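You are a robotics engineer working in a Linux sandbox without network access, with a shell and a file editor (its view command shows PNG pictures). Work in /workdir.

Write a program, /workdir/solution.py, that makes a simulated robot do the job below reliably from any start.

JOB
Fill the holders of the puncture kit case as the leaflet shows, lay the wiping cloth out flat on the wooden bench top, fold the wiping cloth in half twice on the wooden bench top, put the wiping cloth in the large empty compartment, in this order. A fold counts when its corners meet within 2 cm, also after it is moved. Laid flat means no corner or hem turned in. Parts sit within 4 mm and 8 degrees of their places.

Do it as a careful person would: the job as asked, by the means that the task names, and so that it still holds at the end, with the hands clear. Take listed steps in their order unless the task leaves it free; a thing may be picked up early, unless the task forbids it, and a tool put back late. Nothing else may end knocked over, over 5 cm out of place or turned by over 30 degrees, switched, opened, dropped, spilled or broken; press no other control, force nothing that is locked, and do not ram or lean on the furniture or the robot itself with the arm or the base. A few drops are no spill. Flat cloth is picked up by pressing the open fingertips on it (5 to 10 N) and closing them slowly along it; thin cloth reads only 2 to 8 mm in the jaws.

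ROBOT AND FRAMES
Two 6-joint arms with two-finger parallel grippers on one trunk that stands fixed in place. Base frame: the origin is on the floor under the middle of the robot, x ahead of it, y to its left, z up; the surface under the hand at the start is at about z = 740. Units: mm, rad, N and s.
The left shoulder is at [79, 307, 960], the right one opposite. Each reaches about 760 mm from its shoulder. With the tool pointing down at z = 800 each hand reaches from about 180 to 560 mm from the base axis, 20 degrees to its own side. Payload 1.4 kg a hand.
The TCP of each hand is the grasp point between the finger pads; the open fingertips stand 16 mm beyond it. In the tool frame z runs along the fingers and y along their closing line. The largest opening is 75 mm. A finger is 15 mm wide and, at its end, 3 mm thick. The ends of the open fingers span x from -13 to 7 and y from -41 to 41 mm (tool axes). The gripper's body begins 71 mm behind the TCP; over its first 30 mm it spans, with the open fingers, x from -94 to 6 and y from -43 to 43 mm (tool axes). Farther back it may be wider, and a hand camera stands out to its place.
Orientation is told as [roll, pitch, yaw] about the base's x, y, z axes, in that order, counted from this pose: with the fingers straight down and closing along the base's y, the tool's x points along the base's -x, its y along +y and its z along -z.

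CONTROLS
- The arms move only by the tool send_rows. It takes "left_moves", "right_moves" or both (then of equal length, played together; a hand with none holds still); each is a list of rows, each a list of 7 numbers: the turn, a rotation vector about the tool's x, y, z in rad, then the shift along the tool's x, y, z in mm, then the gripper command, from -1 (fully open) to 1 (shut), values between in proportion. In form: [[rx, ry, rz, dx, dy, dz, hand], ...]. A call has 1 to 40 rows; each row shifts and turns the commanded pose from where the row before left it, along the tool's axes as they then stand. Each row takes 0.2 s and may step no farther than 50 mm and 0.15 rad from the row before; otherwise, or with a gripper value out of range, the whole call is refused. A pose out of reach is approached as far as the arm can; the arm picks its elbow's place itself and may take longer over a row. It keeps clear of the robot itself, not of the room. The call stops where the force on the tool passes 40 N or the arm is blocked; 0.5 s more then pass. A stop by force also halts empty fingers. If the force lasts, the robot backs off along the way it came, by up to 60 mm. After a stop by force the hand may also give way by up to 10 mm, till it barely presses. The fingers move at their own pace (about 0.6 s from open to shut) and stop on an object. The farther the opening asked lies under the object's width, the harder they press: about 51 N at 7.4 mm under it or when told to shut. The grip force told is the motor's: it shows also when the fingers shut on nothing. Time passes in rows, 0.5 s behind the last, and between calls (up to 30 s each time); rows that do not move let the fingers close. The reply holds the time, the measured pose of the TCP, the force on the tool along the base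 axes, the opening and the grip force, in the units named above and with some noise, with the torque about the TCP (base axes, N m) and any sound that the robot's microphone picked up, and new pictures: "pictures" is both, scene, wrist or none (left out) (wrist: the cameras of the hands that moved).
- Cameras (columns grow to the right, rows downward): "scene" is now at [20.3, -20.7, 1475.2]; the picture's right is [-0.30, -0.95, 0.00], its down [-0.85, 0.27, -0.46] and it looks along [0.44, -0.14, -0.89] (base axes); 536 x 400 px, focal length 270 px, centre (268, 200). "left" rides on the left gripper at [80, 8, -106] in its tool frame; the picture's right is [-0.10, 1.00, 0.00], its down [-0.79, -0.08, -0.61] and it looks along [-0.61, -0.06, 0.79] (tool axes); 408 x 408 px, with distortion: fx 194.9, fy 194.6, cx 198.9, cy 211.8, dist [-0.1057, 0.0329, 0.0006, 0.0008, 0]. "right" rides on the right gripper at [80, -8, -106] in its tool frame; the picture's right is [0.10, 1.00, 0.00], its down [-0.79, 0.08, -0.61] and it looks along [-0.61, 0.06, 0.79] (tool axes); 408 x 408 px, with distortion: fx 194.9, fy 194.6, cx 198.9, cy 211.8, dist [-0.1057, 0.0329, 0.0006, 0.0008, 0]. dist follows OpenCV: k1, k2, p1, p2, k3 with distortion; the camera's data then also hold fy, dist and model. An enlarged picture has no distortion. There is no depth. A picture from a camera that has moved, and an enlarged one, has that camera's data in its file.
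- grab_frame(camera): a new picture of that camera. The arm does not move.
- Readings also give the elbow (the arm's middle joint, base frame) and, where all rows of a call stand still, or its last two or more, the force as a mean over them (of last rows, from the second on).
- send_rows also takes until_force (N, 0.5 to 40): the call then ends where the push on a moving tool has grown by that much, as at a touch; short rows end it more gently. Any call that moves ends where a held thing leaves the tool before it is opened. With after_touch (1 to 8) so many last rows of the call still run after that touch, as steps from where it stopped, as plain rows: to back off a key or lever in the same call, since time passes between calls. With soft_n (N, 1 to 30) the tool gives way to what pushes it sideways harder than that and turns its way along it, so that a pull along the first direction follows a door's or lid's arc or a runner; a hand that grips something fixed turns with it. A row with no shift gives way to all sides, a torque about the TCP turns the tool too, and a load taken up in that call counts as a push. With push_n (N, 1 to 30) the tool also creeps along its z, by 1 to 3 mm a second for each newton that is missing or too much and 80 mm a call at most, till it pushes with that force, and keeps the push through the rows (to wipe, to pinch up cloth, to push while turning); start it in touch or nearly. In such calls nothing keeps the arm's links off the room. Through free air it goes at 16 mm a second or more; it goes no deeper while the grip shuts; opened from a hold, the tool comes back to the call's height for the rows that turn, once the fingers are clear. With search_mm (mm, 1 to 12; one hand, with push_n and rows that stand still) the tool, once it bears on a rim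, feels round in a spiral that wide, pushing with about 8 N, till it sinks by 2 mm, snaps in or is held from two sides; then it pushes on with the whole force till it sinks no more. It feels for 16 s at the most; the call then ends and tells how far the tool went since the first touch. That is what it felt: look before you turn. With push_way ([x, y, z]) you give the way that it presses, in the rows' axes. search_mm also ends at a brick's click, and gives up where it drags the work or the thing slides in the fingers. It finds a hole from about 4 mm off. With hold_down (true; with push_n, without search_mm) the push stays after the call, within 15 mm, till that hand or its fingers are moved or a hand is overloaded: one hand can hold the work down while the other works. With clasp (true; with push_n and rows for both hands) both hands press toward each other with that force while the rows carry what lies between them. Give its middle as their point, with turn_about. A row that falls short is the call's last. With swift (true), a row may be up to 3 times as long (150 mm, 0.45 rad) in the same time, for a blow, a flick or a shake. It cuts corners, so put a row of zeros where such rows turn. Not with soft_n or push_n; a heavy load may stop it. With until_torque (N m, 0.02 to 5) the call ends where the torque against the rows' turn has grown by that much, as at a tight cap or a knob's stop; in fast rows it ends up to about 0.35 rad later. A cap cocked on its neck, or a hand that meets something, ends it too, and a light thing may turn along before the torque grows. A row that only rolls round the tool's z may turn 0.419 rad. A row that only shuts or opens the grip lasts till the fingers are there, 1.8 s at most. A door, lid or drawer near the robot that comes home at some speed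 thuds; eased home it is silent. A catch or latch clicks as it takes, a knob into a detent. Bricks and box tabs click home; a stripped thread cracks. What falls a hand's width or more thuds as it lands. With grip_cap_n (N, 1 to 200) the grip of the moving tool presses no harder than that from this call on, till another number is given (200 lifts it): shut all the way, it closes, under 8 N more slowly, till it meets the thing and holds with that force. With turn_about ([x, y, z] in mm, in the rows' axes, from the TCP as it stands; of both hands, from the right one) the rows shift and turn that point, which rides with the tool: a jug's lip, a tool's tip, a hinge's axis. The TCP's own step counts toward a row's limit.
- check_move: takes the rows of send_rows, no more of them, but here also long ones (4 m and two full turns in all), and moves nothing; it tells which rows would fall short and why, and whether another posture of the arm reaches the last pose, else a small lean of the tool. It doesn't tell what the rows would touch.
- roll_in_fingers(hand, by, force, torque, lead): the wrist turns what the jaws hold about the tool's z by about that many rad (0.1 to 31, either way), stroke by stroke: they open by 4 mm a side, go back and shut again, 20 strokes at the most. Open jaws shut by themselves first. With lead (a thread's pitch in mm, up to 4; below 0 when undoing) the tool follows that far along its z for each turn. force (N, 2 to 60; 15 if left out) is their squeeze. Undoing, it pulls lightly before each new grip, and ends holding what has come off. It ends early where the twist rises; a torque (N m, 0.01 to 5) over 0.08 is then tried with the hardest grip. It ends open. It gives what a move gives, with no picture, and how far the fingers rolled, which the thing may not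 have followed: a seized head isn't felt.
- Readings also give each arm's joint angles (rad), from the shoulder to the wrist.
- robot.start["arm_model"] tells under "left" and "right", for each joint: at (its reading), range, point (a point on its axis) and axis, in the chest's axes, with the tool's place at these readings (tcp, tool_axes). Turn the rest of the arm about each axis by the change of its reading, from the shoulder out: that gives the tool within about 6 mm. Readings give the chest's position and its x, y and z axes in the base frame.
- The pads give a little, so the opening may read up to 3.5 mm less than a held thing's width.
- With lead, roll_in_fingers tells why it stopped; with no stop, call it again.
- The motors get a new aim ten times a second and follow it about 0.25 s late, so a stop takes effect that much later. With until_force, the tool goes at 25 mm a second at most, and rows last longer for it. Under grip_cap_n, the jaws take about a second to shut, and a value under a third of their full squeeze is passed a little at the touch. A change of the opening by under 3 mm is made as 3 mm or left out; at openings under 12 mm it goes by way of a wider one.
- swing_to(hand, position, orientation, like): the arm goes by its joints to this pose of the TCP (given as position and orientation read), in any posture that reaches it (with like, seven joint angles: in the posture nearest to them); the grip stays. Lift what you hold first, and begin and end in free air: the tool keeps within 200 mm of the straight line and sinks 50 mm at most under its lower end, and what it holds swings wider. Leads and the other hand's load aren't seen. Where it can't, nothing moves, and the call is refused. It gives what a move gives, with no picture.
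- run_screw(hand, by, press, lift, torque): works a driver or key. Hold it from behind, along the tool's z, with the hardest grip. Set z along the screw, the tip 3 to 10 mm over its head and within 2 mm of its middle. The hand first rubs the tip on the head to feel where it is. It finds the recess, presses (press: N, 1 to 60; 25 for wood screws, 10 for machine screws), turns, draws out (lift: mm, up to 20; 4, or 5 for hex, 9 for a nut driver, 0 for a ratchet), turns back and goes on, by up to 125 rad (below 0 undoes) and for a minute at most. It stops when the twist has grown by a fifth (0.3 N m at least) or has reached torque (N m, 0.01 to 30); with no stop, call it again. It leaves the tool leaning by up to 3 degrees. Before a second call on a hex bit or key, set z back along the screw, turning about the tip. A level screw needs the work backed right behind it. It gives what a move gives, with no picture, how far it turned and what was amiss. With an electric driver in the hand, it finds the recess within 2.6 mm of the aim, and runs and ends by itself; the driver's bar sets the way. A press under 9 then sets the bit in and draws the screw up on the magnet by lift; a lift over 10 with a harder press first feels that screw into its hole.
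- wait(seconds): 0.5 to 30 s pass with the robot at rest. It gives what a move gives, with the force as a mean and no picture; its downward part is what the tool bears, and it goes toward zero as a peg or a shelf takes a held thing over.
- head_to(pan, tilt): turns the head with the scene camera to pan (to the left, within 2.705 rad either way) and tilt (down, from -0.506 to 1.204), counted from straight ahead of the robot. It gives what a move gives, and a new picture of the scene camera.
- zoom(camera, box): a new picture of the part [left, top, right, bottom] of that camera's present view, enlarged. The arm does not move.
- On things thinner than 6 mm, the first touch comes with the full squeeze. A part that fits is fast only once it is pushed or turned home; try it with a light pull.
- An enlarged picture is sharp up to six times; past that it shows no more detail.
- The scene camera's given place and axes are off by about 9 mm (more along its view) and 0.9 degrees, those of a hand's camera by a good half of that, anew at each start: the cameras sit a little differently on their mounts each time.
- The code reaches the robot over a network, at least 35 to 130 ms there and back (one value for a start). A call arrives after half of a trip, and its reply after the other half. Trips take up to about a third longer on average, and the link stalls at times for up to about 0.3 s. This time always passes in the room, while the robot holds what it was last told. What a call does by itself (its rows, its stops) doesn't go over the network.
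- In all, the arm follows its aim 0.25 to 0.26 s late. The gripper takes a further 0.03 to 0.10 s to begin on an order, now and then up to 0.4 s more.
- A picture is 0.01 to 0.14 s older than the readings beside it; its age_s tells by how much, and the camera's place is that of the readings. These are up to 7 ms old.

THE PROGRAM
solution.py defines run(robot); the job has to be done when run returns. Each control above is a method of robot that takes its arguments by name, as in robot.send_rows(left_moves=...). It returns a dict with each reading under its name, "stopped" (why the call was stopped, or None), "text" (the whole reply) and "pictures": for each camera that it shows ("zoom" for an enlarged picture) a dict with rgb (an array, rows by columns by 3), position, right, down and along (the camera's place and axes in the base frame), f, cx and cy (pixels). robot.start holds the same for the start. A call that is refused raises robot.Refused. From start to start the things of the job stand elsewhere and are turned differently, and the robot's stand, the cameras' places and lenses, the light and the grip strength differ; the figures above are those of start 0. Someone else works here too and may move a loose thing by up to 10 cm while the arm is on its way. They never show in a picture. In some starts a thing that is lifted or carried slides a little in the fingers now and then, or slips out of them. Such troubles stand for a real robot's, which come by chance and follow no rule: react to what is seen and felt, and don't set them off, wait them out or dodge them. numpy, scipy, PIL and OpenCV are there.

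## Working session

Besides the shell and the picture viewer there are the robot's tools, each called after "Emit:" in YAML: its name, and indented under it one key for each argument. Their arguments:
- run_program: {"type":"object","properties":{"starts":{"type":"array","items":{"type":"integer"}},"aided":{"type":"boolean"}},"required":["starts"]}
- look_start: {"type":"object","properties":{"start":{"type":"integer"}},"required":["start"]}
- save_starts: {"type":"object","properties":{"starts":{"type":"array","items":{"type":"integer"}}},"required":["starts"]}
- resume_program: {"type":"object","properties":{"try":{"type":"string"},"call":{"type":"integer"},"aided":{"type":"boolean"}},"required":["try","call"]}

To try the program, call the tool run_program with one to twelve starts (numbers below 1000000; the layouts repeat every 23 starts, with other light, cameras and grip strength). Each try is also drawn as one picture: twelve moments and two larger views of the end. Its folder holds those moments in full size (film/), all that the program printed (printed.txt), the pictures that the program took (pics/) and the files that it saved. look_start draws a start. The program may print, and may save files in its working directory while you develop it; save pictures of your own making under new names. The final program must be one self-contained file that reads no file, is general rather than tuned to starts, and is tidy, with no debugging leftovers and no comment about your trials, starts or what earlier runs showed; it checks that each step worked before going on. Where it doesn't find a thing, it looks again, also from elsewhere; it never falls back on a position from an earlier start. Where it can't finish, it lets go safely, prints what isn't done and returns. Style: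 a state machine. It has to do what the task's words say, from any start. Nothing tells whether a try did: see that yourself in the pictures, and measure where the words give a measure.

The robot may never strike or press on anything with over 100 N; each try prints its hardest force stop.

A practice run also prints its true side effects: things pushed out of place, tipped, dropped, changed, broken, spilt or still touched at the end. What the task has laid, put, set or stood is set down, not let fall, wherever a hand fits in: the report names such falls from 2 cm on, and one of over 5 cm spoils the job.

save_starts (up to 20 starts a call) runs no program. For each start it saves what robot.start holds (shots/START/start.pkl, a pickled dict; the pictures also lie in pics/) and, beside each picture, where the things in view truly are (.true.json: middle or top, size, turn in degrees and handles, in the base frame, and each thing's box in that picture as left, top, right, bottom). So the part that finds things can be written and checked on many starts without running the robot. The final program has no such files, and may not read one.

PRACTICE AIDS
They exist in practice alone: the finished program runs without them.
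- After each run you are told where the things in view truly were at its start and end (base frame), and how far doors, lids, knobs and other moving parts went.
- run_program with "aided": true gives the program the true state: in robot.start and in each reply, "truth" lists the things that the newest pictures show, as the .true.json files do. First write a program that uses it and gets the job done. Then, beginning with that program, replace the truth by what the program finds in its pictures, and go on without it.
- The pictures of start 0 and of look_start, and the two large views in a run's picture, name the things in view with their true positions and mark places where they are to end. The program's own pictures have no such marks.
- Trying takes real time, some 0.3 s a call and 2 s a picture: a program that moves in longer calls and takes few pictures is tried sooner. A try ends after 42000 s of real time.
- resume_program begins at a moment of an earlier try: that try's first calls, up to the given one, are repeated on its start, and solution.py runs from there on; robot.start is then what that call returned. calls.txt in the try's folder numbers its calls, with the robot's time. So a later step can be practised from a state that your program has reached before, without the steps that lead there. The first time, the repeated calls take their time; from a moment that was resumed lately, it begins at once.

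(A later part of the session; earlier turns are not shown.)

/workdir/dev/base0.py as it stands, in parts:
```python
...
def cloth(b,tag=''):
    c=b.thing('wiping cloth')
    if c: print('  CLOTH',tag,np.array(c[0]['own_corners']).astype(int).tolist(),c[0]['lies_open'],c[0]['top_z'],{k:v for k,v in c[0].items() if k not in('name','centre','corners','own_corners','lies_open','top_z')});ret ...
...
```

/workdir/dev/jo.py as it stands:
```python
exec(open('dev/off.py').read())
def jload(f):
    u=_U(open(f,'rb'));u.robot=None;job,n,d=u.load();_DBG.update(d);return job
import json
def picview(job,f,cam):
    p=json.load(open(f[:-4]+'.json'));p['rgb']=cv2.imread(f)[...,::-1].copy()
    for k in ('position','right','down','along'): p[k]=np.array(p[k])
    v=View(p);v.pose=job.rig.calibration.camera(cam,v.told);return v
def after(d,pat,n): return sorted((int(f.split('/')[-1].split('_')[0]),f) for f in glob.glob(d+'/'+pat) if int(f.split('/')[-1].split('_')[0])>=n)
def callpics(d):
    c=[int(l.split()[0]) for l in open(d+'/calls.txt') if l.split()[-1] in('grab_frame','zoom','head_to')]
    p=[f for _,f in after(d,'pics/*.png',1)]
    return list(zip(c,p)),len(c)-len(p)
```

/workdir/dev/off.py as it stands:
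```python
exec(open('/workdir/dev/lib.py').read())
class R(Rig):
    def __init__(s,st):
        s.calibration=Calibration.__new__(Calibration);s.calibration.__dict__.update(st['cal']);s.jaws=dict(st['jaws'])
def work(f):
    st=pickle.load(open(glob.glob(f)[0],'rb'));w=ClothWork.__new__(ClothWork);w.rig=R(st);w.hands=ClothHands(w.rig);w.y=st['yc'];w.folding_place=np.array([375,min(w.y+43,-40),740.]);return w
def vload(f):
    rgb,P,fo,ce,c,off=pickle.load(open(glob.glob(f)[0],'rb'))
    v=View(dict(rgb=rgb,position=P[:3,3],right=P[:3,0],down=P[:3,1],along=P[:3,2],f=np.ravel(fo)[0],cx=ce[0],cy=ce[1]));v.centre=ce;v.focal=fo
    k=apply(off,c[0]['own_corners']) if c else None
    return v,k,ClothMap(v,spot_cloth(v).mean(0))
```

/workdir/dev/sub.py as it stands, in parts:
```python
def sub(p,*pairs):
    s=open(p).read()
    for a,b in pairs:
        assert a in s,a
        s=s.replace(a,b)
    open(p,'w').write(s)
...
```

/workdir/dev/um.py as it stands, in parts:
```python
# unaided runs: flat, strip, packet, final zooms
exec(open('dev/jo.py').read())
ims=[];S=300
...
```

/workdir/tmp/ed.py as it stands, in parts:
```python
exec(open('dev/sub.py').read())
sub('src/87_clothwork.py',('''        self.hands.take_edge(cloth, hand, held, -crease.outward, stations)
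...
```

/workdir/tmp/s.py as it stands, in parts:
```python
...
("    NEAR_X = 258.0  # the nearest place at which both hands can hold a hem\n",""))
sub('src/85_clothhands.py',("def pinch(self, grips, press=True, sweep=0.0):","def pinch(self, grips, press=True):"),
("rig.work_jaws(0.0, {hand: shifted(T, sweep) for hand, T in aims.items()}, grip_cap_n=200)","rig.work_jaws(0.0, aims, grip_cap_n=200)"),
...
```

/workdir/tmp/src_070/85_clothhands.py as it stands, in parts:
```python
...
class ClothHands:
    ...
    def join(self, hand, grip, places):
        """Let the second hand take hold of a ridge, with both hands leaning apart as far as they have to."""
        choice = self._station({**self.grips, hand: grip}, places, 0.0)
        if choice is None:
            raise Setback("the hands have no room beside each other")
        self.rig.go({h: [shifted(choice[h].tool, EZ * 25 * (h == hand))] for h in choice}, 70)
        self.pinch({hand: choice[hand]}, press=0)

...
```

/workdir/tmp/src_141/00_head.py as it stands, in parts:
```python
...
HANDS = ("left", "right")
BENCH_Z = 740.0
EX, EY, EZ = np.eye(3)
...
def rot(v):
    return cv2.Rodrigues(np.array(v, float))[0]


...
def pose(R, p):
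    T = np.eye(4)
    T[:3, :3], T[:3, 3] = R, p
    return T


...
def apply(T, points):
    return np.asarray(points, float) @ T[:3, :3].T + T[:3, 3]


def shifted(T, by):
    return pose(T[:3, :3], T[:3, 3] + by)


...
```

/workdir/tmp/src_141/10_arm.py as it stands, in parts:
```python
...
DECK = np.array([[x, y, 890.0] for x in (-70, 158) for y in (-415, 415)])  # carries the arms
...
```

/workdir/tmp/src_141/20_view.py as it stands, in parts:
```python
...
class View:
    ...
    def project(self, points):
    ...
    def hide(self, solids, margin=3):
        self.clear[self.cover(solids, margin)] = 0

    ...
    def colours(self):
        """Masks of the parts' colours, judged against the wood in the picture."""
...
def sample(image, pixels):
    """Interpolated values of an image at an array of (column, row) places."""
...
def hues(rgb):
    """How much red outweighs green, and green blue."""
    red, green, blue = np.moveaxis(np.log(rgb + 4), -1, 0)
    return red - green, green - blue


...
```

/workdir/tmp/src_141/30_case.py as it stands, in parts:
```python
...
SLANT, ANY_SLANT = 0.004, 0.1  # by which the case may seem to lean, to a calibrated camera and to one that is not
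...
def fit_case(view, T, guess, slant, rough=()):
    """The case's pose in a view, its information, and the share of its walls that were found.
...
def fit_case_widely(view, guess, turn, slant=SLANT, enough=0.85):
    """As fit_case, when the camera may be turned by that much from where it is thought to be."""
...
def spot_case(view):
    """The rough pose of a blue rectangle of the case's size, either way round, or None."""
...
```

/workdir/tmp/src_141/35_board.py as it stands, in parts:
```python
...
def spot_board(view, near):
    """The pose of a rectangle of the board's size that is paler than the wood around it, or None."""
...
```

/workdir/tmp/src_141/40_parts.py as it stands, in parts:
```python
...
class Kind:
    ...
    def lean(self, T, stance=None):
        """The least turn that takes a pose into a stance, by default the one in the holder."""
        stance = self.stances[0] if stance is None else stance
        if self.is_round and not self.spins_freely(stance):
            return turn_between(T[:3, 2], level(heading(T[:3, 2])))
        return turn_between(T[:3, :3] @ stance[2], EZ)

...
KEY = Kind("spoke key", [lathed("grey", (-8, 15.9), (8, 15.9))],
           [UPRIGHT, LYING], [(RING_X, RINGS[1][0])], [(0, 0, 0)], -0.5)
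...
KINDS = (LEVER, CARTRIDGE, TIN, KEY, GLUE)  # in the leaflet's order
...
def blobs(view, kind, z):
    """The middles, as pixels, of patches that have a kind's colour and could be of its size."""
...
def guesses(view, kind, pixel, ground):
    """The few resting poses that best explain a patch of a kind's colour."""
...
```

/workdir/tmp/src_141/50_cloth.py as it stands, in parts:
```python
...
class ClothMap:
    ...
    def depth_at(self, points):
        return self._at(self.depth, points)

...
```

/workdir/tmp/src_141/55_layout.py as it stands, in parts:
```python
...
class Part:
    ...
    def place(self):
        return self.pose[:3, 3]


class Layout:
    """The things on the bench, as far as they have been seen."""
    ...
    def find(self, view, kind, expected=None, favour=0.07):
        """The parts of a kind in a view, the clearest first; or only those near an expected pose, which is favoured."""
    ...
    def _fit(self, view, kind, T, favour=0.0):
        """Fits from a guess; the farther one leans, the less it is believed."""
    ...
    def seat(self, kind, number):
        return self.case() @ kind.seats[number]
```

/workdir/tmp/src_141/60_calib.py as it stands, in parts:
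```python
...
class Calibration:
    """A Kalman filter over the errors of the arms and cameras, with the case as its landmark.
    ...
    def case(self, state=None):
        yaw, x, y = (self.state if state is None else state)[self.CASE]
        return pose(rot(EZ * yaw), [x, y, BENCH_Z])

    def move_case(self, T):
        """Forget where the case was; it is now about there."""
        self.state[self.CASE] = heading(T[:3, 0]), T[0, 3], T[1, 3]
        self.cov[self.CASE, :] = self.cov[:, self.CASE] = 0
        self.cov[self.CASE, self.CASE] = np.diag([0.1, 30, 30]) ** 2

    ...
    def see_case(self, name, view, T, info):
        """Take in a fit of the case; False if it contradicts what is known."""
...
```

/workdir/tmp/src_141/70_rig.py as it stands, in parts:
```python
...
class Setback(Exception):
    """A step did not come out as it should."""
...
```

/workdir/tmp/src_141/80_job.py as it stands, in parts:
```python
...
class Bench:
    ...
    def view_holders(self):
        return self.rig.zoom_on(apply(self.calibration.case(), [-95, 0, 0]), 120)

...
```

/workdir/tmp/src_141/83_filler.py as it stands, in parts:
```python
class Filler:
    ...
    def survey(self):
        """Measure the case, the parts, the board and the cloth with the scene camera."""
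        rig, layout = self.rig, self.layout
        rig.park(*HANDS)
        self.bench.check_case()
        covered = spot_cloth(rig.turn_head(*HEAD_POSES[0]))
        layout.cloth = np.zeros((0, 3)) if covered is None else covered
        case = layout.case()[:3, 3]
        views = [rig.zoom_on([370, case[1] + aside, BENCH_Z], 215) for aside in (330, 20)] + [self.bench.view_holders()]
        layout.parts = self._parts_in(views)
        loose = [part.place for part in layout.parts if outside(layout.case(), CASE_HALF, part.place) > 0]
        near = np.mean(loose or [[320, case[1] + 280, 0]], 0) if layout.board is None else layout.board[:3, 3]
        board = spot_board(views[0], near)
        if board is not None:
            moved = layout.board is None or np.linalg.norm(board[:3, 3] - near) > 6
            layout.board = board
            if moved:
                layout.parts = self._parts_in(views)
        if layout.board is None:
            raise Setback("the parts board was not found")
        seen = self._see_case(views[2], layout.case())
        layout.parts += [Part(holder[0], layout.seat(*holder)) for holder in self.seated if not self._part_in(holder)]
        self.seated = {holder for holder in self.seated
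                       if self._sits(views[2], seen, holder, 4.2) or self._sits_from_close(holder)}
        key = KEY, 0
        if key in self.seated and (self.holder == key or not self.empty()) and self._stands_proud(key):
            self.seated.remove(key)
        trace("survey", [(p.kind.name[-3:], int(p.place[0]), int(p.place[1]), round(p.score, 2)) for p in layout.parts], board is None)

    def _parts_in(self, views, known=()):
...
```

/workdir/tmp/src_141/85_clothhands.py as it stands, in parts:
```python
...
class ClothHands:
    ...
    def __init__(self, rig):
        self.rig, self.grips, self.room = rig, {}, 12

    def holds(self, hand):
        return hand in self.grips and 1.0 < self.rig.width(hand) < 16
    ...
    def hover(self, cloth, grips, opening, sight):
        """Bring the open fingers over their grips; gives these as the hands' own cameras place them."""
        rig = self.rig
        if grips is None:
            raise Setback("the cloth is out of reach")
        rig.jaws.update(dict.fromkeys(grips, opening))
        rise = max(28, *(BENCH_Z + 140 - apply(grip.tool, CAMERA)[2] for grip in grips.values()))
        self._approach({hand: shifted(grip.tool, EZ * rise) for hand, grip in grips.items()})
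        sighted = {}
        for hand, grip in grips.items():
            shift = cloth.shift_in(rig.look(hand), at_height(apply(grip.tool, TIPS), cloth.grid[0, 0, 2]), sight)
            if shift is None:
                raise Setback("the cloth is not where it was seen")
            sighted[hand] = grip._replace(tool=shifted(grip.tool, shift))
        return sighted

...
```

```bash
cd /workdir && cat src/40_parts.py | sed -n '1,237p' | grep -v '^\s*$' | sed -n '95,215p'; grep -n 'KEY = ' -A4 src/40_parts.py; cat > tmp/o.py <<'EOF'
exec(open('dev/jo.py').read())
from types import SimpleNamespace as N
trace=lambda *a,**k:None
d='runs/142_start247/pics/'
cal=Calibration({h:np.eye(4) for h in HANDS});job=N(rig=N(calibration=cal))
pv=lambda n:picview(job,d+n+'.png','scene')
rough=spot_case(pv('007_scene'));view=pv('008_zoom')
fits=[fit_case(view,T,T,ANY_SLANT,(20,12,8,6)) for T in (rough,rough@pose(rot(EZ*np.pi),0))]
T,info,share=fit_case_widely(view,max(fits,key=itemgetter(2))[0],0.01,ANY_SLANT);cal.move_case(T);print(share,cal.see_case('scene',view,T,info))
for n in ('009_zoom','364_zoom'):
    cal.move_case(cal.case());view=pv(n);T,info,share=fit_case_widely(view,cal.case(),0.02);print(share,cal.see_case('scene',view,T,info))
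L=Layout(cal);L.board=spot_board(pv('049_zoom'),np.array([291,117,0]))
for k in (367,387,398,415,435,452,562):
  for j in range(3):
    v=pv('%d_zoom'%(k+j));v.hide([DECK])
    print(k+j,[(p.place.round().tolist(),round(p.score,2),round(np.linalg.norm(KEY.lean(p.pose)),2)) for p in L.find(v,KEY)], 'exp',[(p.place.round().tolist(),round(p.score,2),round(np.linalg.norm(KEY.lean(p.pose)),2)) for p in L.find(v,KEY,L.seat(KEY,0))])
print(L.seat(KEY,0)[:3,3])
EOF
python3 tmp/o.py 2>&1 | sed 's/np.float64//g' | tail -30
```

```text
        return whole
    return whole if np.median(view.light[body & ~top]) > 0.35 * np.median(view.light[top]) else tops
def patches(view, shapes, T, border=9.0):
    """Where each colour of a part appears, and the background around it."""
    eye = apply(inverse(T), view.pose[:3, 3])
    masks, taken = {}, view.clear == 0
    for solid in sorted(shapes, key=lambda s: abs(s.middle[2] - eye[2])):
        own = view.cover([apply(T, shapes[solid])])
        masks[solid.colour] = masks.get(solid.colour, False) | own & ~taken
        taken = taken | own
    return masks, view.cover([apply(T, p) for p in shapes.values()], int(border * view.scale_at(T[:3, 3]))) & ~taken
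def likeness(view, kind, T):
    """How well the colours in a view agree with a part at a pose, from 0 to 1."""
    masks, around = patches(view, showing(view, kind, T), T)
    around &= ~view.cover([apply(T, solid.points) for solid in kind.solids])
    near = np.any([around, *masks.values()], 0)
    overlaps = [(own & view.colours[c]).sum() / ((own | near & view.colours[c]).sum() + 30)
                for c, own in masks.items()]
    return np.mean(overlaps) * min(2.5 * (view.colours["ground"][around].sum() + 1) / (around.sum() + 1), 1)
def part_edges(view, kind, T, reach):
    """The outlines of a part's colours, which are told from their surroundings as they now appear."""
    shapes = showing(view, kind, T)
    masks, around = patches(view, shapes, T)
    near = np.any([around, *masks.values()], 0)
    eye, offsets = apply(inverse(T), view.pose[:3, 3]), np.arange(-reach - 1, reach + 1.2, 0.5)
    belongs, edges = {}, []
    for colour, own in masks.items():
        inside, outside = (ndimage.gaussian_filter(
            np.bincount(view.shades[m], minlength=4096).reshape(16, 16, 16) / (m.sum() + 1), 0.5).ravel()
            for m in (own, near & ~own))
        odds = (inside / (inside + outside + 1e-5)).astype(np.float32)
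        belongs[colour] = 0.7 * odds[view.shades] + np.float32(0.3) * view.colours[colour]
        if kind is KEY:  # bridge the slots in its rim
            bridge = disc(int(2.8 * view.scale_at(T[:3, 3])))
            belongs[colour] = cv2.morphologyEx(belongs[colour], cv2.MORPH_CLOSE, bridge)
    for solid in shapes:
        points, pixels, normals = outline(view, T, shapes[solid])
        keep = view.shows(pixels) & (sample(masks[solid.colour].astype(np.uint8), pixels + 2 * normals) == 0)
        for neighbour in kind.solids:
            keep &= ~neighbour.blocks(points, eye)
        keep &= (kind is not TIN) | (points[:, 2] > 7)  # its lid fades into its mirroring side
        points, pixels, normals = points[keep], pixels[keep], normals[keep]
        fall = sum(-np.sign(d) * profiles(belongs[solid.colour], pixels, normals, offsets + d) for d in (-4, -2, 2, 4))
        before, after = (profiles(view.smooth, pixels, normals, offsets + d) for d in (-1, 1))
        sharpness = np.linalg.norm(after - before, axis=-1) ** 0.3 * (1 - 0.004 * np.abs(offsets))
        found, height = peaks(np.clip(fall, 0, 1.2) * sharpness, offsets)
        edges.append(Edges(view, points, normals, pixels + normals * found[:, None], np.clip(height / 2 - 0.4, 0, 1)))
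    return edges
def lid_ring(view, T, reach):
    """The white line that is printed round the tin's lid."""
    points, pixels, normals = outline(view, T, circle(18.0, 11, 64))
    points, pixels, normals = (a[view.shows(pixels)] for a in (points, pixels, normals))
    offsets, gap = np.arange(-reach - 1, reach + 1.2, 0.5), 1.2 * view.scale_at(T[:3, 3]) + 1
    inner, line, outer = (profiles(view.smooth[..., 1], pixels, normals, offsets + d) for d in (-gap, 0, gap))
    found, height = peaks(line - (inner + outer) / 2 - np.abs(inner - outer) / 4, offsets)
    return [Edges(view, points, normals, pixels + normals * found[:, None], np.clip(height / 10 - 0.5, 0, 1))]
WIDE, CLOSE = (14, 9, 6, 4, 2.5, 1.5, 1.2), (7, 4, 3, 2, 1.2, 1)
def fit_part(view, kind, guess, prior_info, reaches=WIDE):
    """A part's pose in a view, and how well it fits, from 0 to 1. The reaches are in mm."""
    T, scale = guess, view.scale_at(guess[:3, 3])
    for reach in reaches:
        by_ring, reach = kind is TIN and reach < 7, max(reach * scale, 2.0)
        edges = lid_ring(view, T, reach) if by_ring else part_edges(view, kind, T, reach)
        T, _ = solve_pose(T, edges, guess, 12 * prior_info / max(reach / 3, 1) ** 2, reach / 3, not by_ring)
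    good, sought = agreement(T, edges, max(0.45 * scale, 1.0), 0.4 * scale)
    return T, np.sqrt(good / max(sought, 20) * likeness(view, kind, T))
def resting_info(T, slant, height):
    """What is known of a part that rests on something: about its slant and its height."""
    to_part = np.kron(np.eye(2), T[:3, :3].T)
    return to_part @ spread_info([slant, slant, 1.0], [30, 30, height]) @ to_part.T
def blobs(view, kind, z):
    """The middles, as pixels, of patches that have a kind's colour and could be of its size."""
    scale = view.scale_at(view.on_level(view.centre, z))
    coloured, width = view.colours[kind.colour] & (view.clear > 0), kind.width * scale
    found = []
    for closing, opening in ((width / 9, width / 7), (0, width / 3.5)):
        mask = morph(ndimage.binary_fill_holes(morph(coloured, cv2.MORPH_CLOSE, closing)), cv2.MORPH_OPEN, opening)
        for ring in cv2.findContours(mask.astype(np.uint8), cv2.RETR_EXTERNAL, cv2.CHAIN_APPROX_SIMPLE)[0]:
            middle, sides, _ = cv2.minAreaRect(view.on_level(ring[:, 0], z)[:, :2].astype(np.float32))
            new = all(np.linalg.norm(place[:2] - middle) > 7 for place in found)
            whole = (ring > 0).all() and (ring < view.size - 1).all()
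            if new and whole and 0.3 * kind.width < min(sides) and 0.42 * kind.radius < max(sides) < 3.2 * kind.radius:
                found.append(at_height(middle, z))
    return [view.project(place) for place in found]
def guesses(view, kind, pixel, ground):
    """The few resting poses that best explain a patch of a kind's colour."""
    poses = []
    for stance in kind.stances:
        tried = []
        for middle in [s.middle for s in kind.solids if s.colour == kind.colour] if kind.is_round else kind.grips[:1]:
            for yaw in np.radians([0] if kind.spins_freely(stance) else np.arange(0, 360, 10)):
                T = kind.resting(stance, yaw, 0 * EZ)
                anchor = apply(T, middle)
                height = ground(T[:3, 3] + view.on_level(pixel, BENCH_Z + 5 + anchor[2]) - anchor)
                T = shifted(T, view.on_level(pixel, height + anchor[2]) - anchor)
                tried.append((likeness(view, kind, T), yaw, T))
        best = max(tried, key=by_first)
        poses += [best] + sorted((t for t in tried if np.cos(t[1] - best[1]) < 0), key=by_first)[-1:]
    return [T for score, _, T in poses if score > max(0.7 * max(poses, key=by_first)[0], 0.15)]
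98:KEY = Kind("spoke key", [lathed("grey", (-8, 15.9), (8, 15.9))],
99-           [UPRIGHT, LYING], [(RING_X, RINGS[1][0])], [(0, 0, 0)], -0.5)
100-GLUE = Kind("glue bottle",
101-            [lathed("orange", (-19.5, 13.2), (2, 13.2)), lathed("orange", (14.4, 7.8), (26, 7.8)),
102-             lathed("pale", (-26, 12), (-25, 13), (-19.5, 13)), lathed("pale", (2, 13), (7.8, 13), (14.4, 6.6))],
1.0 True
1.0 True
0.680921052631579 True
367 [([517.0, 338.0, 748.0], 0.44, 0.0), ([225.0, -18.0, 752.0], 0.37, 0.04)] exp []
368 [] exp [([239.0, -109.0, 752.0], 0.56, 0.03)]
369 [] exp [([243.0, -110.0, 752.0], 0.59, 0.15)]
387 [([516.0, 338.0, 748.0], 0.4, 0.0), ([517.0, 486.0, 748.0], 0.39, 0.0)] exp []
388 [] exp [([239.0, -109.0, 752.0], 0.56, 0.03)]
389 [] exp [([243.0, -110.0, 752.0], 0.65, 0.14)]
398 [([517.0, 338.0, 748.0], 0.42, 0.0), ([224.0, -18.0, 752.0], 0.36, 0.03)] exp []
399 [] exp [([239.0, -109.0, 752.0], 0.56, 0.03)]
400 [] exp [([242.0, -110.0, 752.0], 0.6, 0.16)]
415 [([517.0, 338.0, 748.0], 0.49, 0.0)] exp []
416 [] exp [([239.0, -109.0, 752.0], 0.56, 0.02)]
417 [] exp [([242.0, -110.0, 752.0], 0.61, 0.21)]
435 [([517.0, 338.0, 748.0], 0.44, 0.0)] exp []
436 [] exp [([239.0, -109.0, 752.0], 0.56, 0.02)]
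437 [] exp [([242.0, -110.0, 752.0], 0.63, 0.15)]
452 [([517.0, 338.0, 748.0], 0.42, 0.0), ([226.0, -17.0, 752.0], 0.37, 0.01)] exp []
453 [] exp [([239.0, -109.0, 752.0], 0.56, 0.03)]
454 [] exp [([242.0, -110.0, 752.0], 0.58, 0.15)]
562 [([517.0, 338.0, 748.0], 0.45, 0.0)] exp []
563 [] exp [([239.0, -109.0, 752.0], 0.56, 0.02)]
564 [] exp [([242.0, -110.0, 752.0], 0.6, 0.18)]
[ 241.53 -110.88  752.  ]
```

```bash
cd /workdir && sed -n '76,105p' src/20_view.py; grep -n 'doubtful' src/40_parts.py; sed -i '/^for k in (367/,$d' tmp/o.py; cat >> tmp/o.py <<'EOF'
ims=[]
for n in ('368_zoom','369_zoom','599_zoom'):
    v=pv(n);print([(p.place.round().tolist(),round(p.score,2)) for p in L.find(v,KEY,L.seat(KEY,0))],blobs(v,KEY,BENCH_Z+18))
    for px in blobs(v,KEY,BENCH_Z+18):
        print(px,[[ (round(p.score,2),p.place.round().tolist(),round(p.pose[2,2],2)) for p in L._fit(v,KEY,T)] for T in guesses(v,KEY,px,L.ground)])
    o=v.rgb.copy();o[v.colours['grey']]=[255,0,255];ims.append(cv2.resize(bgr(o),(500,500)))
cv2.imwrite('tmp/m.png',np.hstack(ims))
EOF
python3 tmp/o.py 2>&1 | sed 's/np.float64//g' | tail -12
```

```text
    @cached_property
    def colours(self):
        """Masks of the parts' colours, judged against the wood in the picture."""
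        red, green, blue = np.moveaxis(self.smooth, -1, 0)
        redness, warmth = hues(self.smooth)
        value, depth = self.smooth.max(-1), redness + warmth
        yellowness, orangeness = (2 * green - red - blue) / (green + 150), (red - blue) / (red + 150)
        wood = is_wood(self.smooth) & (self.clear > 0) & (value > 50)

        def of_wood(image, percent, usual):
            return np.percentile(image[wood], percent) if wood.mean() > 0.15 else usual

        yellow = (warmth > 0.9) | (yellowness > of_wood(yellowness, 80, 0.07) + 0.055)
        orange = (depth > 1.5) | (orangeness > of_wood(orangeness, 80, 0.2) + 0.07)
        black = (value < 0.6 * of_wood(value, 50, 130)) & (np.abs(depth + 0.08) < 0.35) & (redness > -0.25)
        pale = np.abs(depth + 0.08) < 0.08 + 0.45 * of_wood(depth, 30, 0.5)
        return {"yellow": yellow & (redness < 0.32 * warmth) & (redness > -0.2) & (warmth > 0.2),
                "orange": orange & (redness > 0.32 * warmth) & (redness < 1.25 * warmth) & (value > 50),
                "green": (redness < -0.2) & (warmth > 0.1),
                "red": (redness > 0.3) & (redness > 0.15 + 1.2 * warmth) & (value > 25),
                "grey": black | pale,
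                "pale": pale,
                "ground": (warmth > 0.1) & (redness < 0.1 + warmth) & (depth < 1.6) | (self.blueness > 0.1)}


def sample(image, pixels):
    """Interpolated values of an image at an array of (column, row) places."""
    grid = np.asarray(pixels, np.float32)
    if grid.size == 0:
        return np.zeros(grid.shape[:-1] + image.shape[2:], np.float32)
44:    A fit that scores under `doubtful` is not believed.
47:    def __init__(self, name, solids, stances, holders, grips, sink, doubtful=0.45, is_round=True):
50:        self.doubtful = doubtful
90:             doubtful=0.68, is_round=False)
1.0 True
1.0 True
0.680921052631579 True
[([239.0, -109.0, 752.0], 0.56)] []
[([243.0, -110.0, 752.0], 0.59)] []
[] []
```

View /workdir/tmp/m.png

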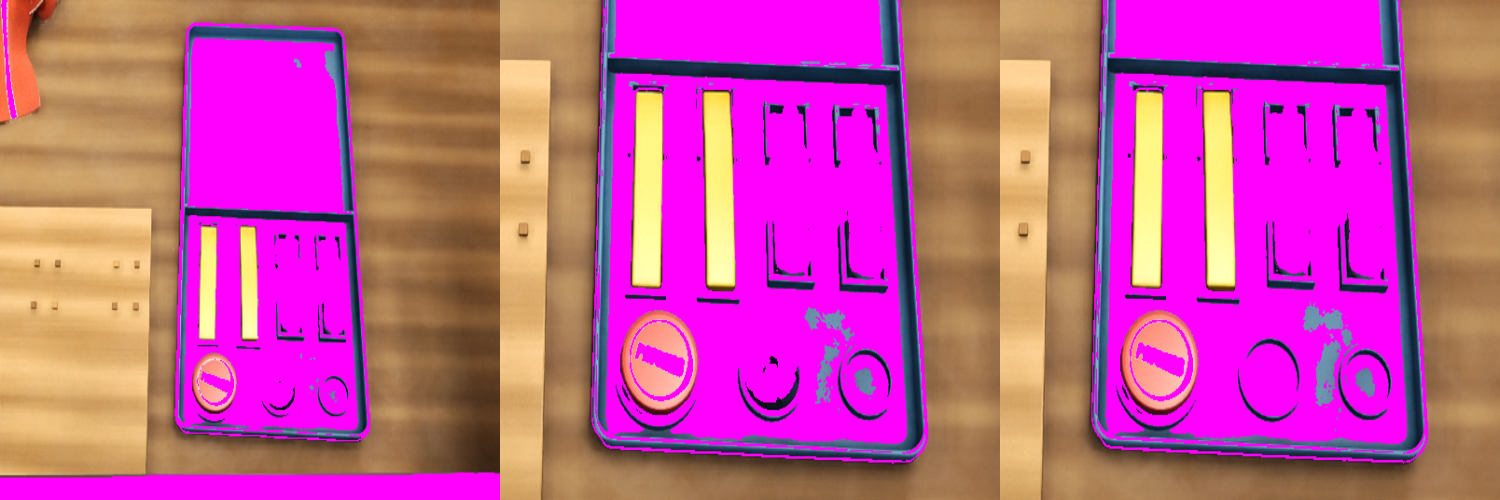

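```bash
cd /workdir && grep -n '"grey"\|"pale"' src/*.py | cut -c1-170; cat > tmp/o2.py <<'EOF'
exec(open('dev/jo.py').read())
from types import SimpleNamespace as N
from multiprocessing import Pool
trace=lambda *a,**k:None
def one(d):
    cal=Calibration({h:np.eye(4) for h in HANDS});job=N(rig=N(calibration=cal))
    P=[f for _,f in after(d,'pics/*.png',1)];s=[i for i,f in enumerate(P) if 'scene' in f][-1]
    pv=lambda i:picview(job,P[i],'scene')
    try:
        rough=spot_case(pv(s));view=pv(s+3)
        fits=[fit_case(view,T,T,ANY_SLANT,(20,12,8,6)) for T in (rough,rough@pose(rot(EZ*np.pi),0))]
        T,info,share=fit_case_widely(view,max(fits,key=itemgetter(2))[0],0.01,ANY_SLANT);cal.move_case(T);cal.see_case('scene',view,T,info)
    except Exception as e: return d[-3:]+' -'
    L=Layout(cal);o=d[-3:]
    for new in (0,1):
        v=pv(s+3);v.hide([DECK]);r,w=hues(v.smooth)
        if new: v.colours['grey']=v.colours['grey']&(~v.colours['pale']|(r>-0.25)&((r>-0.18)|(v.smooth.max(-1)<70)))
        seat=L.seat(KEY,0);f=[p for p in L.find(v,KEY) if np.linalg.norm(p.place-seat[:3,3])<10];e=L.find(v,KEY,seat)
        px=v.project(apply(cal.case(),np.array([[-185,y,4] for y in range(-45,25)])));
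        o+=' | floor %.1f blob %.2f exp %.2f'%(sample(v.colours['grey'].astype(np.float32),px).mean(),f[0].score if f else 0,e[0].score if e else 0)
    return o+' r %.2f'%np.median(sample(r,px))
with Pool(8) as p: print('\n'.join(p.map(one,sorted(glob.glob('runs/14[12]_*')+glob.glob('runs/139_*')))))
EOF
python3 tmp/o2.py
```

```text
src/20_view.py:96:                "grey": black | pale,
src/20_view.py:97:                "pale": pale,
src/40_parts.py:93:                  lathed("pale", (-43, 0.5), (-42.2, 4.2), (-39.8, 7.8), (-36.2, 10.2), (-32, 11), (-24.5, 11)),
src/40_parts.py:94:                  lathed("pale", (8.2, 11), (16.8, 11), (21.7, 9), (30, 4.4)), lathed("pale", (30, 4.4), (43, 4.5))],
src/40_parts.py:98:KEY = Kind("spoke key", [lathed("grey", (-8, 15.9), (8, 15.9))],
src/40_parts.py:102:             lathed("pale", (-26, 12), (-25, 13), (-19.5, 13)), lathed("pale", (2, 13), (7.8, 13), (14.4, 6.6))],
218 | floor 0.0 blob 0.74 exp 0.80 | floor 0.0 blob 0.76 exp 0.80 r -0.33
219 | floor 0.0 blob 0.77 exp 0.84 | floor 0.0 blob 0.75 exp 0.81 r -0.37
220 | floor 0.0 blob 0.69 exp 0.74 | floor 0.0 blob 0.58 exp 0.84 r -0.27
221 | floor 0.0 blob 0.77 exp 0.85 | floor 0.0 blob 0.75 exp 0.82 r -0.33
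222 | floor 0.0 blob 0.75 exp 0.80 | floor 0.0 blob 0.75 exp 0.80 r -0.45
223 | floor 0.0 blob 0.77 exp 0.84 | floor 0.0 blob 0.78 exp 0.85 r -0.33
224 | floor 0.0 blob 0.68 exp 0.74 | floor 0.0 blob 0.78 exp 0.80 r -0.27
225 | floor 1.0 blob 0.77 exp 0.77 | floor 0.3 blob 0.65 exp 0.84 r -0.20
226 | floor 0.0 blob 0.81 exp 0.85 | floor 0.0 blob 0.79 exp 0.84 r -0.37
227 -
228 | floor 0.6 blob 0.00 exp 0.64 | floor 0.5 blob 0.00 exp 0.73 r -0.23
230 | floor 0.0 blob 0.84 exp 0.85 | floor 0.0 blob 0.85 exp 0.85 r -0.34
208 | floor 1.0 blob 0.00 exp 0.67 | floor 0.3 blob 0.77 exp 0.83 r -0.20
209 | floor 1.0 blob 0.00 exp 0.62 | floor 1.0 blob 0.70 exp 0.82 r 0.07
210 | floor 0.0 blob 0.00 exp 0.00 | floor 0.0 blob 0.00 exp 0.00 r 0.25
211 | floor 0.0 blob 0.73 exp 0.78 | floor 0.0 blob 0.73 exp 0.78 r -0.38
212 | floor 0.0 blob 0.51 exp 0.77 | floor 0.0 blob 0.61 exp 0.84 r -0.31
213 | floor 0.0 blob 0.75 exp 0.84 | floor 0.0 blob 0.75 exp 0.84 r -0.36
214 | floor 0.0 blob 0.75 exp 0.79 | floor 0.0 blob 0.75 exp 0.79 r -0.39
215 | floor 0.0 blob 0.76 exp 0.80 | floor 0.0 blob 0.79 exp 0.83 r -0.30
216 | floor 0.0 blob 0.83 exp 0.88 | floor 0.0 blob 0.82 exp 0.89 r -0.31
217 -
229 | floor 0.0 blob 0.00 exp 0.00 | floor 0.0 blob 0.00 exp 0.00 r 0.28
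244 | floor 0.0 blob 0.79 exp 0.85 | floor 0.0 blob 0.80 exp 0.85 r -0.38
241 | floor 1.0 blob 0.00 exp 0.60 | floor 0.0 blob 0.76 exp 0.79 r -0.26
242 | floor 1.0 blob 0.00 exp 0.69 | floor 0.6 blob 0.00 exp 0.82 r -0.15
243 | floor 0.0 blob 0.73 exp 0.80 | floor 0.0 blob 0.57 exp 0.80 r -0.33
245 | floor 0.0 blob 0.78 exp 0.84 | floor 0.0 blob 0.78 exp 0.81 r -0.41
246 | floor 0.0 blob 0.78 exp 0.83 | floor 0.0 blob 0.77 exp 0.84 r -0.35
247 | floor 0.9 blob 0.00 exp 0.49 | floor 0.0 blob 0.70 exp 0.72 r -0.25
248 | floor 1.0 blob 0.73 exp 0.78 | floor 0.5 blob 0.81 exp 0.85 r -0.19
249 | floor 0.0 blob 0.80 exp 0.83 | floor 0.0 blob 0.53 exp 0.77 r -0.31
250 | floor 1.0 blob 0.65 exp 0.69 | floor 1.0 blob 0.59 exp 0.71 r -0.01
251 | floor 1.0 blob 0.69 exp 0.74 | floor 1.0 blob 0.69 exp 0.74 r 0.02
253 | floor 0.0 blob 0.78 exp 0.87 | floor 0.0 blob 0.57 exp 0.90 r -0.28
267 | floor 0.0 blob 0.81 exp 0.86 | floor 0.0 blob 0.78 exp 0.86 r -0.36
```

```bash
cd /workdir && python3 - <<'EOF'
exec(open('dev/sub.py').read())
sub('src/20_view.py',('''                "grey": black | pale,
''','''                "black": black,
                "grey": black | pale,
'''))
sub('src/40_parts.py',('''    coloured, width = view.colours[kind.colour] & (view.clear > 0), kind.width * scale
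    found = []
    for closing, opening in ((width / 9, width / 7), (0, width / 3.5)):
''','''    width, found = kind.width * scale, []
    colours = [kind.colour] + ["black"] * (kind is KEY)  # in a warm light, the case's floor is grey too
    for colour, (closing, opening) in product(colours, ((width / 9, width / 7), (0, width / 3.5))):
        coloured = view.colours[colour] & (view.clear > 0)
'''))
EOF
sed -i 's/for new in (0,1)/for new in (0,)/' tmp/o2.py; python3 tmp/o2.py | grep -v 'floor 0.0'; sed -i '/^ims=/,$d' tmp/o.py; cat >> tmp/o.py <<'EOF'
for k in (367,387,398,415,597):
  for j in range(3):
    v=pv('%d_zoom'%(k+j));v.hide([DECK])
    print(k+j,[(p.place.round().tolist(),round(p.score,2),round(np.linalg.norm(KEY.lean(p.pose)),2)) for p in L.find(v,KEY)])
EOF
python3 tmp/o.py | sed 's/np.float64//g'
```

```text
225 | floor 1.0 blob 0.77 exp 0.77 r -0.20
227 -
228 | floor 0.6 blob 0.00 exp 0.64 r -0.23
208 | floor 1.0 blob 0.63 exp 0.67 r -0.20
209 | floor 1.0 blob 0.00 exp 0.62 r 0.07
217 -
241 | floor 1.0 blob 0.58 exp 0.60 r -0.26
242 | floor 1.0 blob 0.65 exp 0.69 r -0.15
247 | floor 0.9 blob 0.46 exp 0.49 r -0.25
248 | floor 1.0 blob 0.73 exp 0.78 r -0.19
250 | floor 1.0 blob 0.65 exp 0.69 r -0.01
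251 | floor 1.0 blob 0.69 exp 0.74 r 0.02
1.0 True
1.0 True
0.680921052631579 True
367 [([517.0, 338.0, 748.0], 0.44, 0.0), ([225.0, -18.0, 752.0], 0.37, 0.04)]
368 [([239.0, -109.0, 752.0], 0.53, 0.02), ([370.0, -178.0, 760.0], 0.41, 1.57)]
369 [([242.0, -110.0, 752.0], 0.56, 0.15)]
387 [([516.0, 338.0, 748.0], 0.4, 0.0), ([517.0, 486.0, 748.0], 0.39, 0.0)]
388 [([239.0, -109.0, 752.0], 0.53, 0.02), ([370.0, -178.0, 760.0], 0.41, 1.57)]
389 [([242.0, -110.0, 752.0], 0.6, 0.16)]
398 [([517.0, 338.0, 748.0], 0.42, 0.0), ([224.0, -18.0, 752.0], 0.36, 0.03)]
399 [([239.0, -109.0, 752.0], 0.53, 0.02), ([370.0, -178.0, 760.0], 0.37, 1.56)]
400 [([242.0, -110.0, 752.0], 0.58, 0.15)]
415 [([517.0, 338.0, 748.0], 0.49, 0.0)]
416 [([239.0, -109.0, 752.0], 0.52, 0.02), ([370.0, -178.0, 760.0], 0.41, 1.57)]
417 [([242.0, -110.0, 752.0], 0.57, 0.2)]
597 [([517.0, 338.0, 748.0], 0.43, 0.0)]
598 [([341.0, -290.0, 748.0], 0.53, 0.0), ([355.0, -170.0, 752.0], 0.41, 0.06)]
599 []
```

```bash
cd /workdir && python3 - <<'EOF'
exec(open('dev/sub.py').read())
sub('src/83_filler.py',('''[self.bench.view_holders()]
        layout.parts = self._parts_in(views)
''','''[self.bench.view_holders()]
        tried = self.attempts[self.holder] and self.holder not in self.seated
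        left_there = layout.find(views[2], self.holder[0], layout.seat(*self.holder))[:1] if tried else []
        layout.parts = self._parts_in(views, left_there)
'''),('''                layout.parts = self._parts_in(views)
''','''                layout.parts = self._parts_in(views, left_there)
'''))
EOF
cat > tmp/o3.py <<'EOF'
exec(open('dev/jo.py').read())
from types import SimpleNamespace as N
from multiprocessing import Pool
trace=lambda *a,**k:None
def one(d):
    cal=Calibration({h:np.eye(4) for h in HANDS});job=N(rig=N(calibration=cal))
    P=[f for _,f in after(d,'pics/*.png',1)];s=[i for i,f in enumerate(P) if 'zoom' in f][0]
    pv=lambda i:picview(job,P[i],'scene')
    rough=spot_case(pv(s-1));view=pv(s)
    fits=[fit_case(view,T,T,ANY_SLANT,(20,12,8,6)) for T in (rough,rough@pose(rot(EZ*np.pi),0))]
    T,info,share=fit_case_widely(view,max(fits,key=itemgetter(2))[0],0.01,ANY_SLANT);cal.move_case(T);cal.see_case('scene',view,T,info)
    L=Layout(cal);v=pv(s+1);v.hide([DECK])
    return d[-3:]+''.join(' %s %.2f'%(k.name,p.score) for k in KINDS for n in range(len(k.seats)) for p in L.find(v,k,L.seat(k,n))[:1])
with Pool(8) as p: print('; '.join(p.map(one,sorted(glob.glob('runs/14[12]_*')+glob.glob('runs/13[789]_*')))))
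EOF
python3 tmp/o3.py
```

```text
185; 186; 187; 188; 189; 190; 191; 192; 193; 194; 195; 196; 197; 198; 199; 200; 201; 202; 203; 204; 205; 206; 207; 218; 219; 220; 221; 222; 223; 224; 225; 226; 227; 228; 230; 208; 209; 210; 211; 212; 213; 214; 215; 216; 217; 229; 244; 241; 242; 243; 245; 246; 247; 248; 249; 250; 251; 253; 267
```

```bash
cd /workdir && python3 - <<'EOF'
import glob
# calls of 243 with durations, pictures in between
L=[l.split() for l in open('runs/142_start243/calls.txt')]
print(' '.join('%s%s%.1f'%(l[0] if l[-1]!='send_rows' else '',{'send_rows':'','zoom':'z','grab_frame':'g','head_to':'H','wait':'w'}[l[-1]],float(l[1])-float(p[1])) if l[-1]=='send_rows' else {'zoom':'z','grab_frame':'g','head_to':'\n%sH'%l[0],'wait':'w'}[l[-1]] for p,l in zip(L,L[1:])))
EOF
```

```text
g g 1.8 1.8 
6H g z z 3.0 g 2.5 g 2.1 g 2.7 g 2.2 g 2.1 g 2.1 g 4.5 2.2 g 2.5 g 1.9 g 2.8 g 2.5 g 2.1 g 2.2 g 2.8 z 
41H g z z z 14.7 z 4.7 z 2.0 1.0 1.1 1.0 1.0 1.1 1.0 0.9 1.6 1.0 0.8 z 3.4 0.9 g 1.2 z 1.1 1.0 1.0 1.0 1.0 1.0 0.9 1.0 1.0 1.0 1.0 0.9 1.0 1.4 8.0 1.0 1.8 1.6 1.1 1.4 z 3.9 z 
90H g z z z 12.5 z 4.8 z 2.0 1.7 1.2 1.0 0.9 1.0 1.0 1.0 1.0 1.6 0.9 z 7.6 g 1.2 z 1.7 1.0 0.9 1.0 1.0 1.0 1.0 0.9 1.0 1.0 1.0 1.0 0.9 1.0 1.0 1.0 1.4 8.0 1.0 1.7 1.6 1.0 1.4 z 6.8 z 
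141H g z z z 13.9 z 1.7 1.2 1.2 1.2 0.9 1.0 1.6 1.0 z 5.3 g 1.2 z 1.7 1.0 1.0 0.9 1.0 1.0 1.0 1.0 1.0 1.2 0.9 1.0 1.0 1.6 8.0 1.0 1.7 1.7 1.1 1.3 z 4.1 z 
184H g z z z 14.2 1.0 z 1.3 1.0 1.2 1.0 0.9 1.0 1.6 1.0 0.9 z 5.2 g 1.2 z 1.7 1.0 0.9 1.0 1.0 1.0 0.9 1.0 1.2 0.9 1.0 1.0 1.0 1.0 0.9 1.0 1.2 8.0 1.2 z 2.2 1.0 1.0 1.0 0.9 1.0 1.0 1.0 1.0 1.1 8.5 1.0 1.8 1.5 1.0 1.4 z 2.9 z 
245H g z z z 16.8 z 3.0 1.2 1.1 1.2 1.0 1.0 0.9 1.6 1.3 z 3.1 g 1.2 z 1.1 0.9 1.0 1.0 1.2 1.0 1.0 1.0 1.0 0.9 1.0 1.0 1.2 8.0 0.8 1.7 1.6 1.0 1.2 z 3.0 z 
288H g z z z 13.5 z 3.0 0.9 1.2 1.0 1.0 1.0 1.0 1.5 1.1 z 4.6 g 1.2 z 1.6 1.0 1.0 1.0 0.9 1.0 1.0 1.0 1.0 1.0 0.9 1.0 1.0 0.9 1.4 8.1 1.4 z 1.8 1.0 1.0 1.0 0.9 1.0 1.0 1.0 0.9 1.0 1.0 1.0 1.0 1.0 1.1 4.8 0.8 1.8 1.5 4.8 z 
348H g z z z 12.6 z 1.0 1.3 2.0 1.8 2.6 3.5 z 2.6 1.7 1.2 1.0 1.0 1.0 0.9 1.0 1.6 1.0 z 6.7 g 1.3 z 2.1 1.0 0.9 1.0 1.0 1.0 1.0 1.0 1.0 1.0 0.9 1.4 8.0 1.0 2.4 1.5 1.0 1.2 z 4.5 z 
398H g z z z 11.9 z 1.3 1.4 2.0 1.7 2.8 3.4 g 1.8 1.0 6.3 1.0 1.2 2.6 g 2.8 
420H g z 3.8 1.0 g 1.6 1.0 2.0 5.3 1.6 4.1 
432H g z 4.3 1.0 g 1.4 1.0 0.9 1.1 2.3 4.2 1.4 3.6 
446H g z 3.9 0.8 1.0 g 1.0 1.0 1.1 1.0 1.0 1.1 1.7 5.2 1.4 2.8 
463H g z 3.9 3.2 1.3 g g 1.4 0.9 1.0 1.0 1.0 1.9 2.5 1.4 3.6 3.5 1.0 
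482H g z 
485H g z 4.1 0.8 3.2 1.0 g g 1.0 1.0 1.0 2.0 8.6 1.2 4.1 w 3.8 0.8 1.2 1.6 3.4 
507H g z 
510H g z 6.1 w g 2.9 0.7 1.2 1.6 3.4 
521H g z 2.8 g 2.8 
527H g z 3.5 1.0 g 1.0 1.0 1.6 2.2 0.9 8.8 1.0 z 0.9 0.7 1.6 1.6 1.6 g 2.9 1.2 g 1.8 0.9 6.4 1.0 1.2 2.2 g 2.4 g 1.8 1.0 1.1 1.0 1.2 2.2 g 2.8 z 
568H g z z z 12.5 z 1.2 1.2 2.0 1.7 2.7
```

```bash
cd /workdir && python3 - <<'EOF'
exec(open('dev/sub.py').read())
sub('src/85_clothhands.py',('''        self.rig, self.grips, self.room = rig, {}, 12
''','''        self.rig, self.grips, self.room = rig, {}, 12
        self.missed = None  # the cloth as it lay when a hand's camera last failed to find it
'''),('''        """Bring the open fingers over their grips; gives these as the hands' own cameras place them."""
''','''        """Bring the open fingers over their grips; gives these as the hands' own cameras place them.

        Glare can hide the cloth from them. If it has since been seen to lie unmoved, the scene camera is trusted.
        """
'''),('''            if shift is None:
                raise Setback("the cloth is not where it was seen")
            sighted[hand] = grip._replace(tool=shifted(grip.tool, shift))
''','''            if shift is not None:
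                sighted[hand] = grip._replace(tool=shifted(grip.tool, shift))
            elif self.missed is None or np.abs(self.missed.depth_at(cloth.outline)).mean() > 2:
                self.missed = cloth
                raise Setback("the cloth is not where it was seen")
'''),('''        sighted = {}
''','''        sighted = dict(grips)
'''))
EOF
cat dev/j.sh; sed -n '100,150p' dev/debug.py | cut -c1-260
```

```text
#!/bin/bash
# j.sh "variant dict args" [job pkl [experiment.py]]  : debug build of the whole job
cd /workdir; echo "def VARIANT(r): return dict($1)" > tmp/v.py
echo "_JOB=[]" >> tmp/v.py; for f in $2; do echo "_JOB.append('$(base64 -w0 $f)')" >> tmp/v.py; done
dev/build.sh tmp/v.py dev/e11.py $3
    if _tc() is None: return
    rig.robot.grab_frame(camera=cam);trace('CLOTH',tag,gaps(_tc()))
def gaps(k):
    D=np.linalg.norm(k[:,None]-k,axis=2)
    if D.max()<150: return 'gap %d '%D.max()+'|'.join('%d %d %d'%tuple(p) for p in np.round(k-[*k.mean(0)[:2],740]))
    o=np.argsort(k[:,1]);return 'pairs '+'|'.join('%d %d %d'%tuple(np.round(np.diff(p,axis=0)[0])) for p in (k[np.sort(o[:2])],k[np.sort(o[2:])]))
def trace_wide(rig,h):
    if V.get('pics'): snap('hand',rig.look(h).rgb)
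def trace_views(rig,tag,h='right'):
    if _tc() is None: return
    v=rig.look(h);t=apply(rig.at(h),TIPS);s=rig.zoom_on(t+[50,-60,0],130)
    dump(tag,([(w.rgb.astype(np.uint8),w.pose,w.focal,w.centre,w.dist,w.clear>0) for w in (v,s)],_tc(),rig.at(h)))
    trace('CLOTH',tag,gaps(_tc()))
def trace_swing(w,cloth,start):
    rig=w.rig
    if _tc() is None: return
    trace('CLOTH held %d %d'%tuple((start-cloth.box[0])[:2]))
    if not V.get('swing'): return
    k0=_tc()[0];old=ClothHands.carry
    if V['swing']>1:
        rig.jaws['left']=75.0;rig.travel('left',tips_pose([k0[0]+25,k0[1]+130,790],-1.75,0.5));rig.look('left')
    def carry(s,sts,speed=100.0):
        for st in sts:
            old(s,[st],speed);rig.robot.grab_frame(camera='right');k=_tc()
            trace('SW','|'.join('%d %d %d'%tuple(p) for p in np.round(k-k0)))
            if V['swing']>1: snap('sw',rig.zoom_on(k[1:3].mean(0)+EZ*15,60,'left').rgb[::-1,::-1])
    ClothHands.carry=carry
def trace_towed(w,k):
    if not V.get('pics'): return
    rig=w.rig;fr=w._compartment(rig.calibration.case());v=rig.zoom_on(fr[:3,3]+[0,40,0],150);snap('tow',v.rgb);c=thing('wiping cloth')
    if c:
        q=apply(inverse(fr),_tc());m=apply(inverse(fr),np.array(c[0]['centre'],float));t=apply(inverse(fr),apply(rig.at('right'),TIPS))
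        trace('CLOTH tow',k,'tip %d %d %d turn %d top %d'%(*t,np.degrees(heading(q.mean(0)-m))-45,c[0]['top_z']-740),gaps(_tc()))
def trace_tow(w,stations):
    if V.get('slip') and not _DBG.get('slipped'):
        _DBG['slipped']=1;k=V['slip'];k=k if isinstance(k,int) else k[int(w.rig.robot.start['left_position'][0]*10)%len(k)]
        w.hands.carry(stations[:k],80);w.rig.set_jaws('right',30.0);trace_towed(w,k);w.hands.grips.clear();raise Setback('test slip')
def trace_lying(cloth,points):
    if cloth.area>3000: trace_cloth(cloth);trace("CLOTH in", "%d" % np.abs(points).max(), "%d %d" % tuple((points.min(0) + points.max(0))[:2] / 2))

def trace_pinch(rig,tools,n):
    if _tc() is None or len(tools)<2 or not V.get('fold'): return
    rig.robot.grab_frame(camera='right');k=_tc()
    if n==0: _DBG['k0']=k;return
    far=np.cross(unit((tools['left']-tools['right'])[:3,3]),EZ);d=(k-_DBG['k0'])@far
    trace('PINCH',n,[[round(float(v),1) for v in (d[a],d[b],(apply(rig.at(h),TIPS)-apply(tools[h],TIPS))@far,rig.width(h))] for h,a,b in (('left',3,0),('right',2,1))])
    if n in (1,3) and V.get('pics'):
        for h in HANDS: snap('pin%d%s'%(n,h),rig.zoom(h,[130,150,270,290]).rgb)
```

```bash
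cd /workdir && cat dev/e11.py | cut -c1-220; grep -n -A14 'def trace_state' dev/debug.py | cut -c1-220
```

```text
def run(robot):
    import io,base64
    V.update(VARIANT(robot));trace('V',V);robot=Spy(robot)
    try:
        if robot.start['clock']>1 and not V.get('fresh'):
            def ld(b):
                u=_U(io.BytesIO(base64.b64decode(b)));u.robot=robot;return u.load()
            job,n,d=min(map(ld,_JOB),key=lambda j:abs(j[2]['clock']-robot.start['clock'])+np.abs(np.subtract(j[0].rig.last['right_position'],robot.start['right_position'])).sum()*5);_DBG.update(d);assert abs(d['clock']-r
            if 'main' in globals(): main(job)
            else: job.run(getattr(job,V.get('state',n)))
        else:
            job=Job(robot)
            if V.get('nofill'): Filler.choose=lambda s:False
            if V.get('fresh'): job.filler.seated=set(job.filler.empty());job.filler.attempts.update(job.filler.seated)
            if V.get('fresh'):
                sc=Bench.sight_case
                def masked(s,cam,view,turn=0.02,least=0.26,slant=SLANT): return sc(s,cam,view,turn,min(least,0.33),slant)
                Bench.sight_case=masked
            job.run()
    except SystemExit: pass
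    except Exception as e:
        import traceback;print('CRASH',repr(e),[(f.name,f.lineno) for f in traceback.extract_tb(e.__traceback__)])
    finally:
        print(' '*2500)
84:def trace_state(job,state):
85-    n=state.__name__;V['fold']=n in('fold_once','fold_twice','stow','restore','settle','inspect')
86-    if n not in('pick','place'):
87-        trace('STATE',n)
88-        _P(open('%04d_j%s.pkl'%(_DBG['n'],n),'wb')).dump((job,n,{k:v for k,v in _DBG.items()}))
89-    if n=='make_room' and thing('puncture kit case'):
90-        t=thing('puncture kit case')[0];_DBG['off']=job.rig.calibration.case()@inverse(pose(rot(EZ*np.radians(t['yaw']+90)),[*t['centre'][:2],740]))
91-    if n==V.get('stop'):
92-        if n=='restore': job.rig.park(*HANDS);trace_end(job)
93-        elif job.cloth: job.cloth.look()
94-        raise SystemExit
95-def trace_end(job):
96-    rig=job.rig;C=rig.calibration.case();c=apply(C,[95,0,0]);rig.turn_head(heading(c),1.0);m=ClothMap(rig.zoom_on(c,150),c,z=752);trace_cloth(m)
97-    if thing('puncture kit case'):
98-        rig.look('scene');trace('END',[true_part(k,i) for k in KINDS for i in range(len(k.seats))])
```

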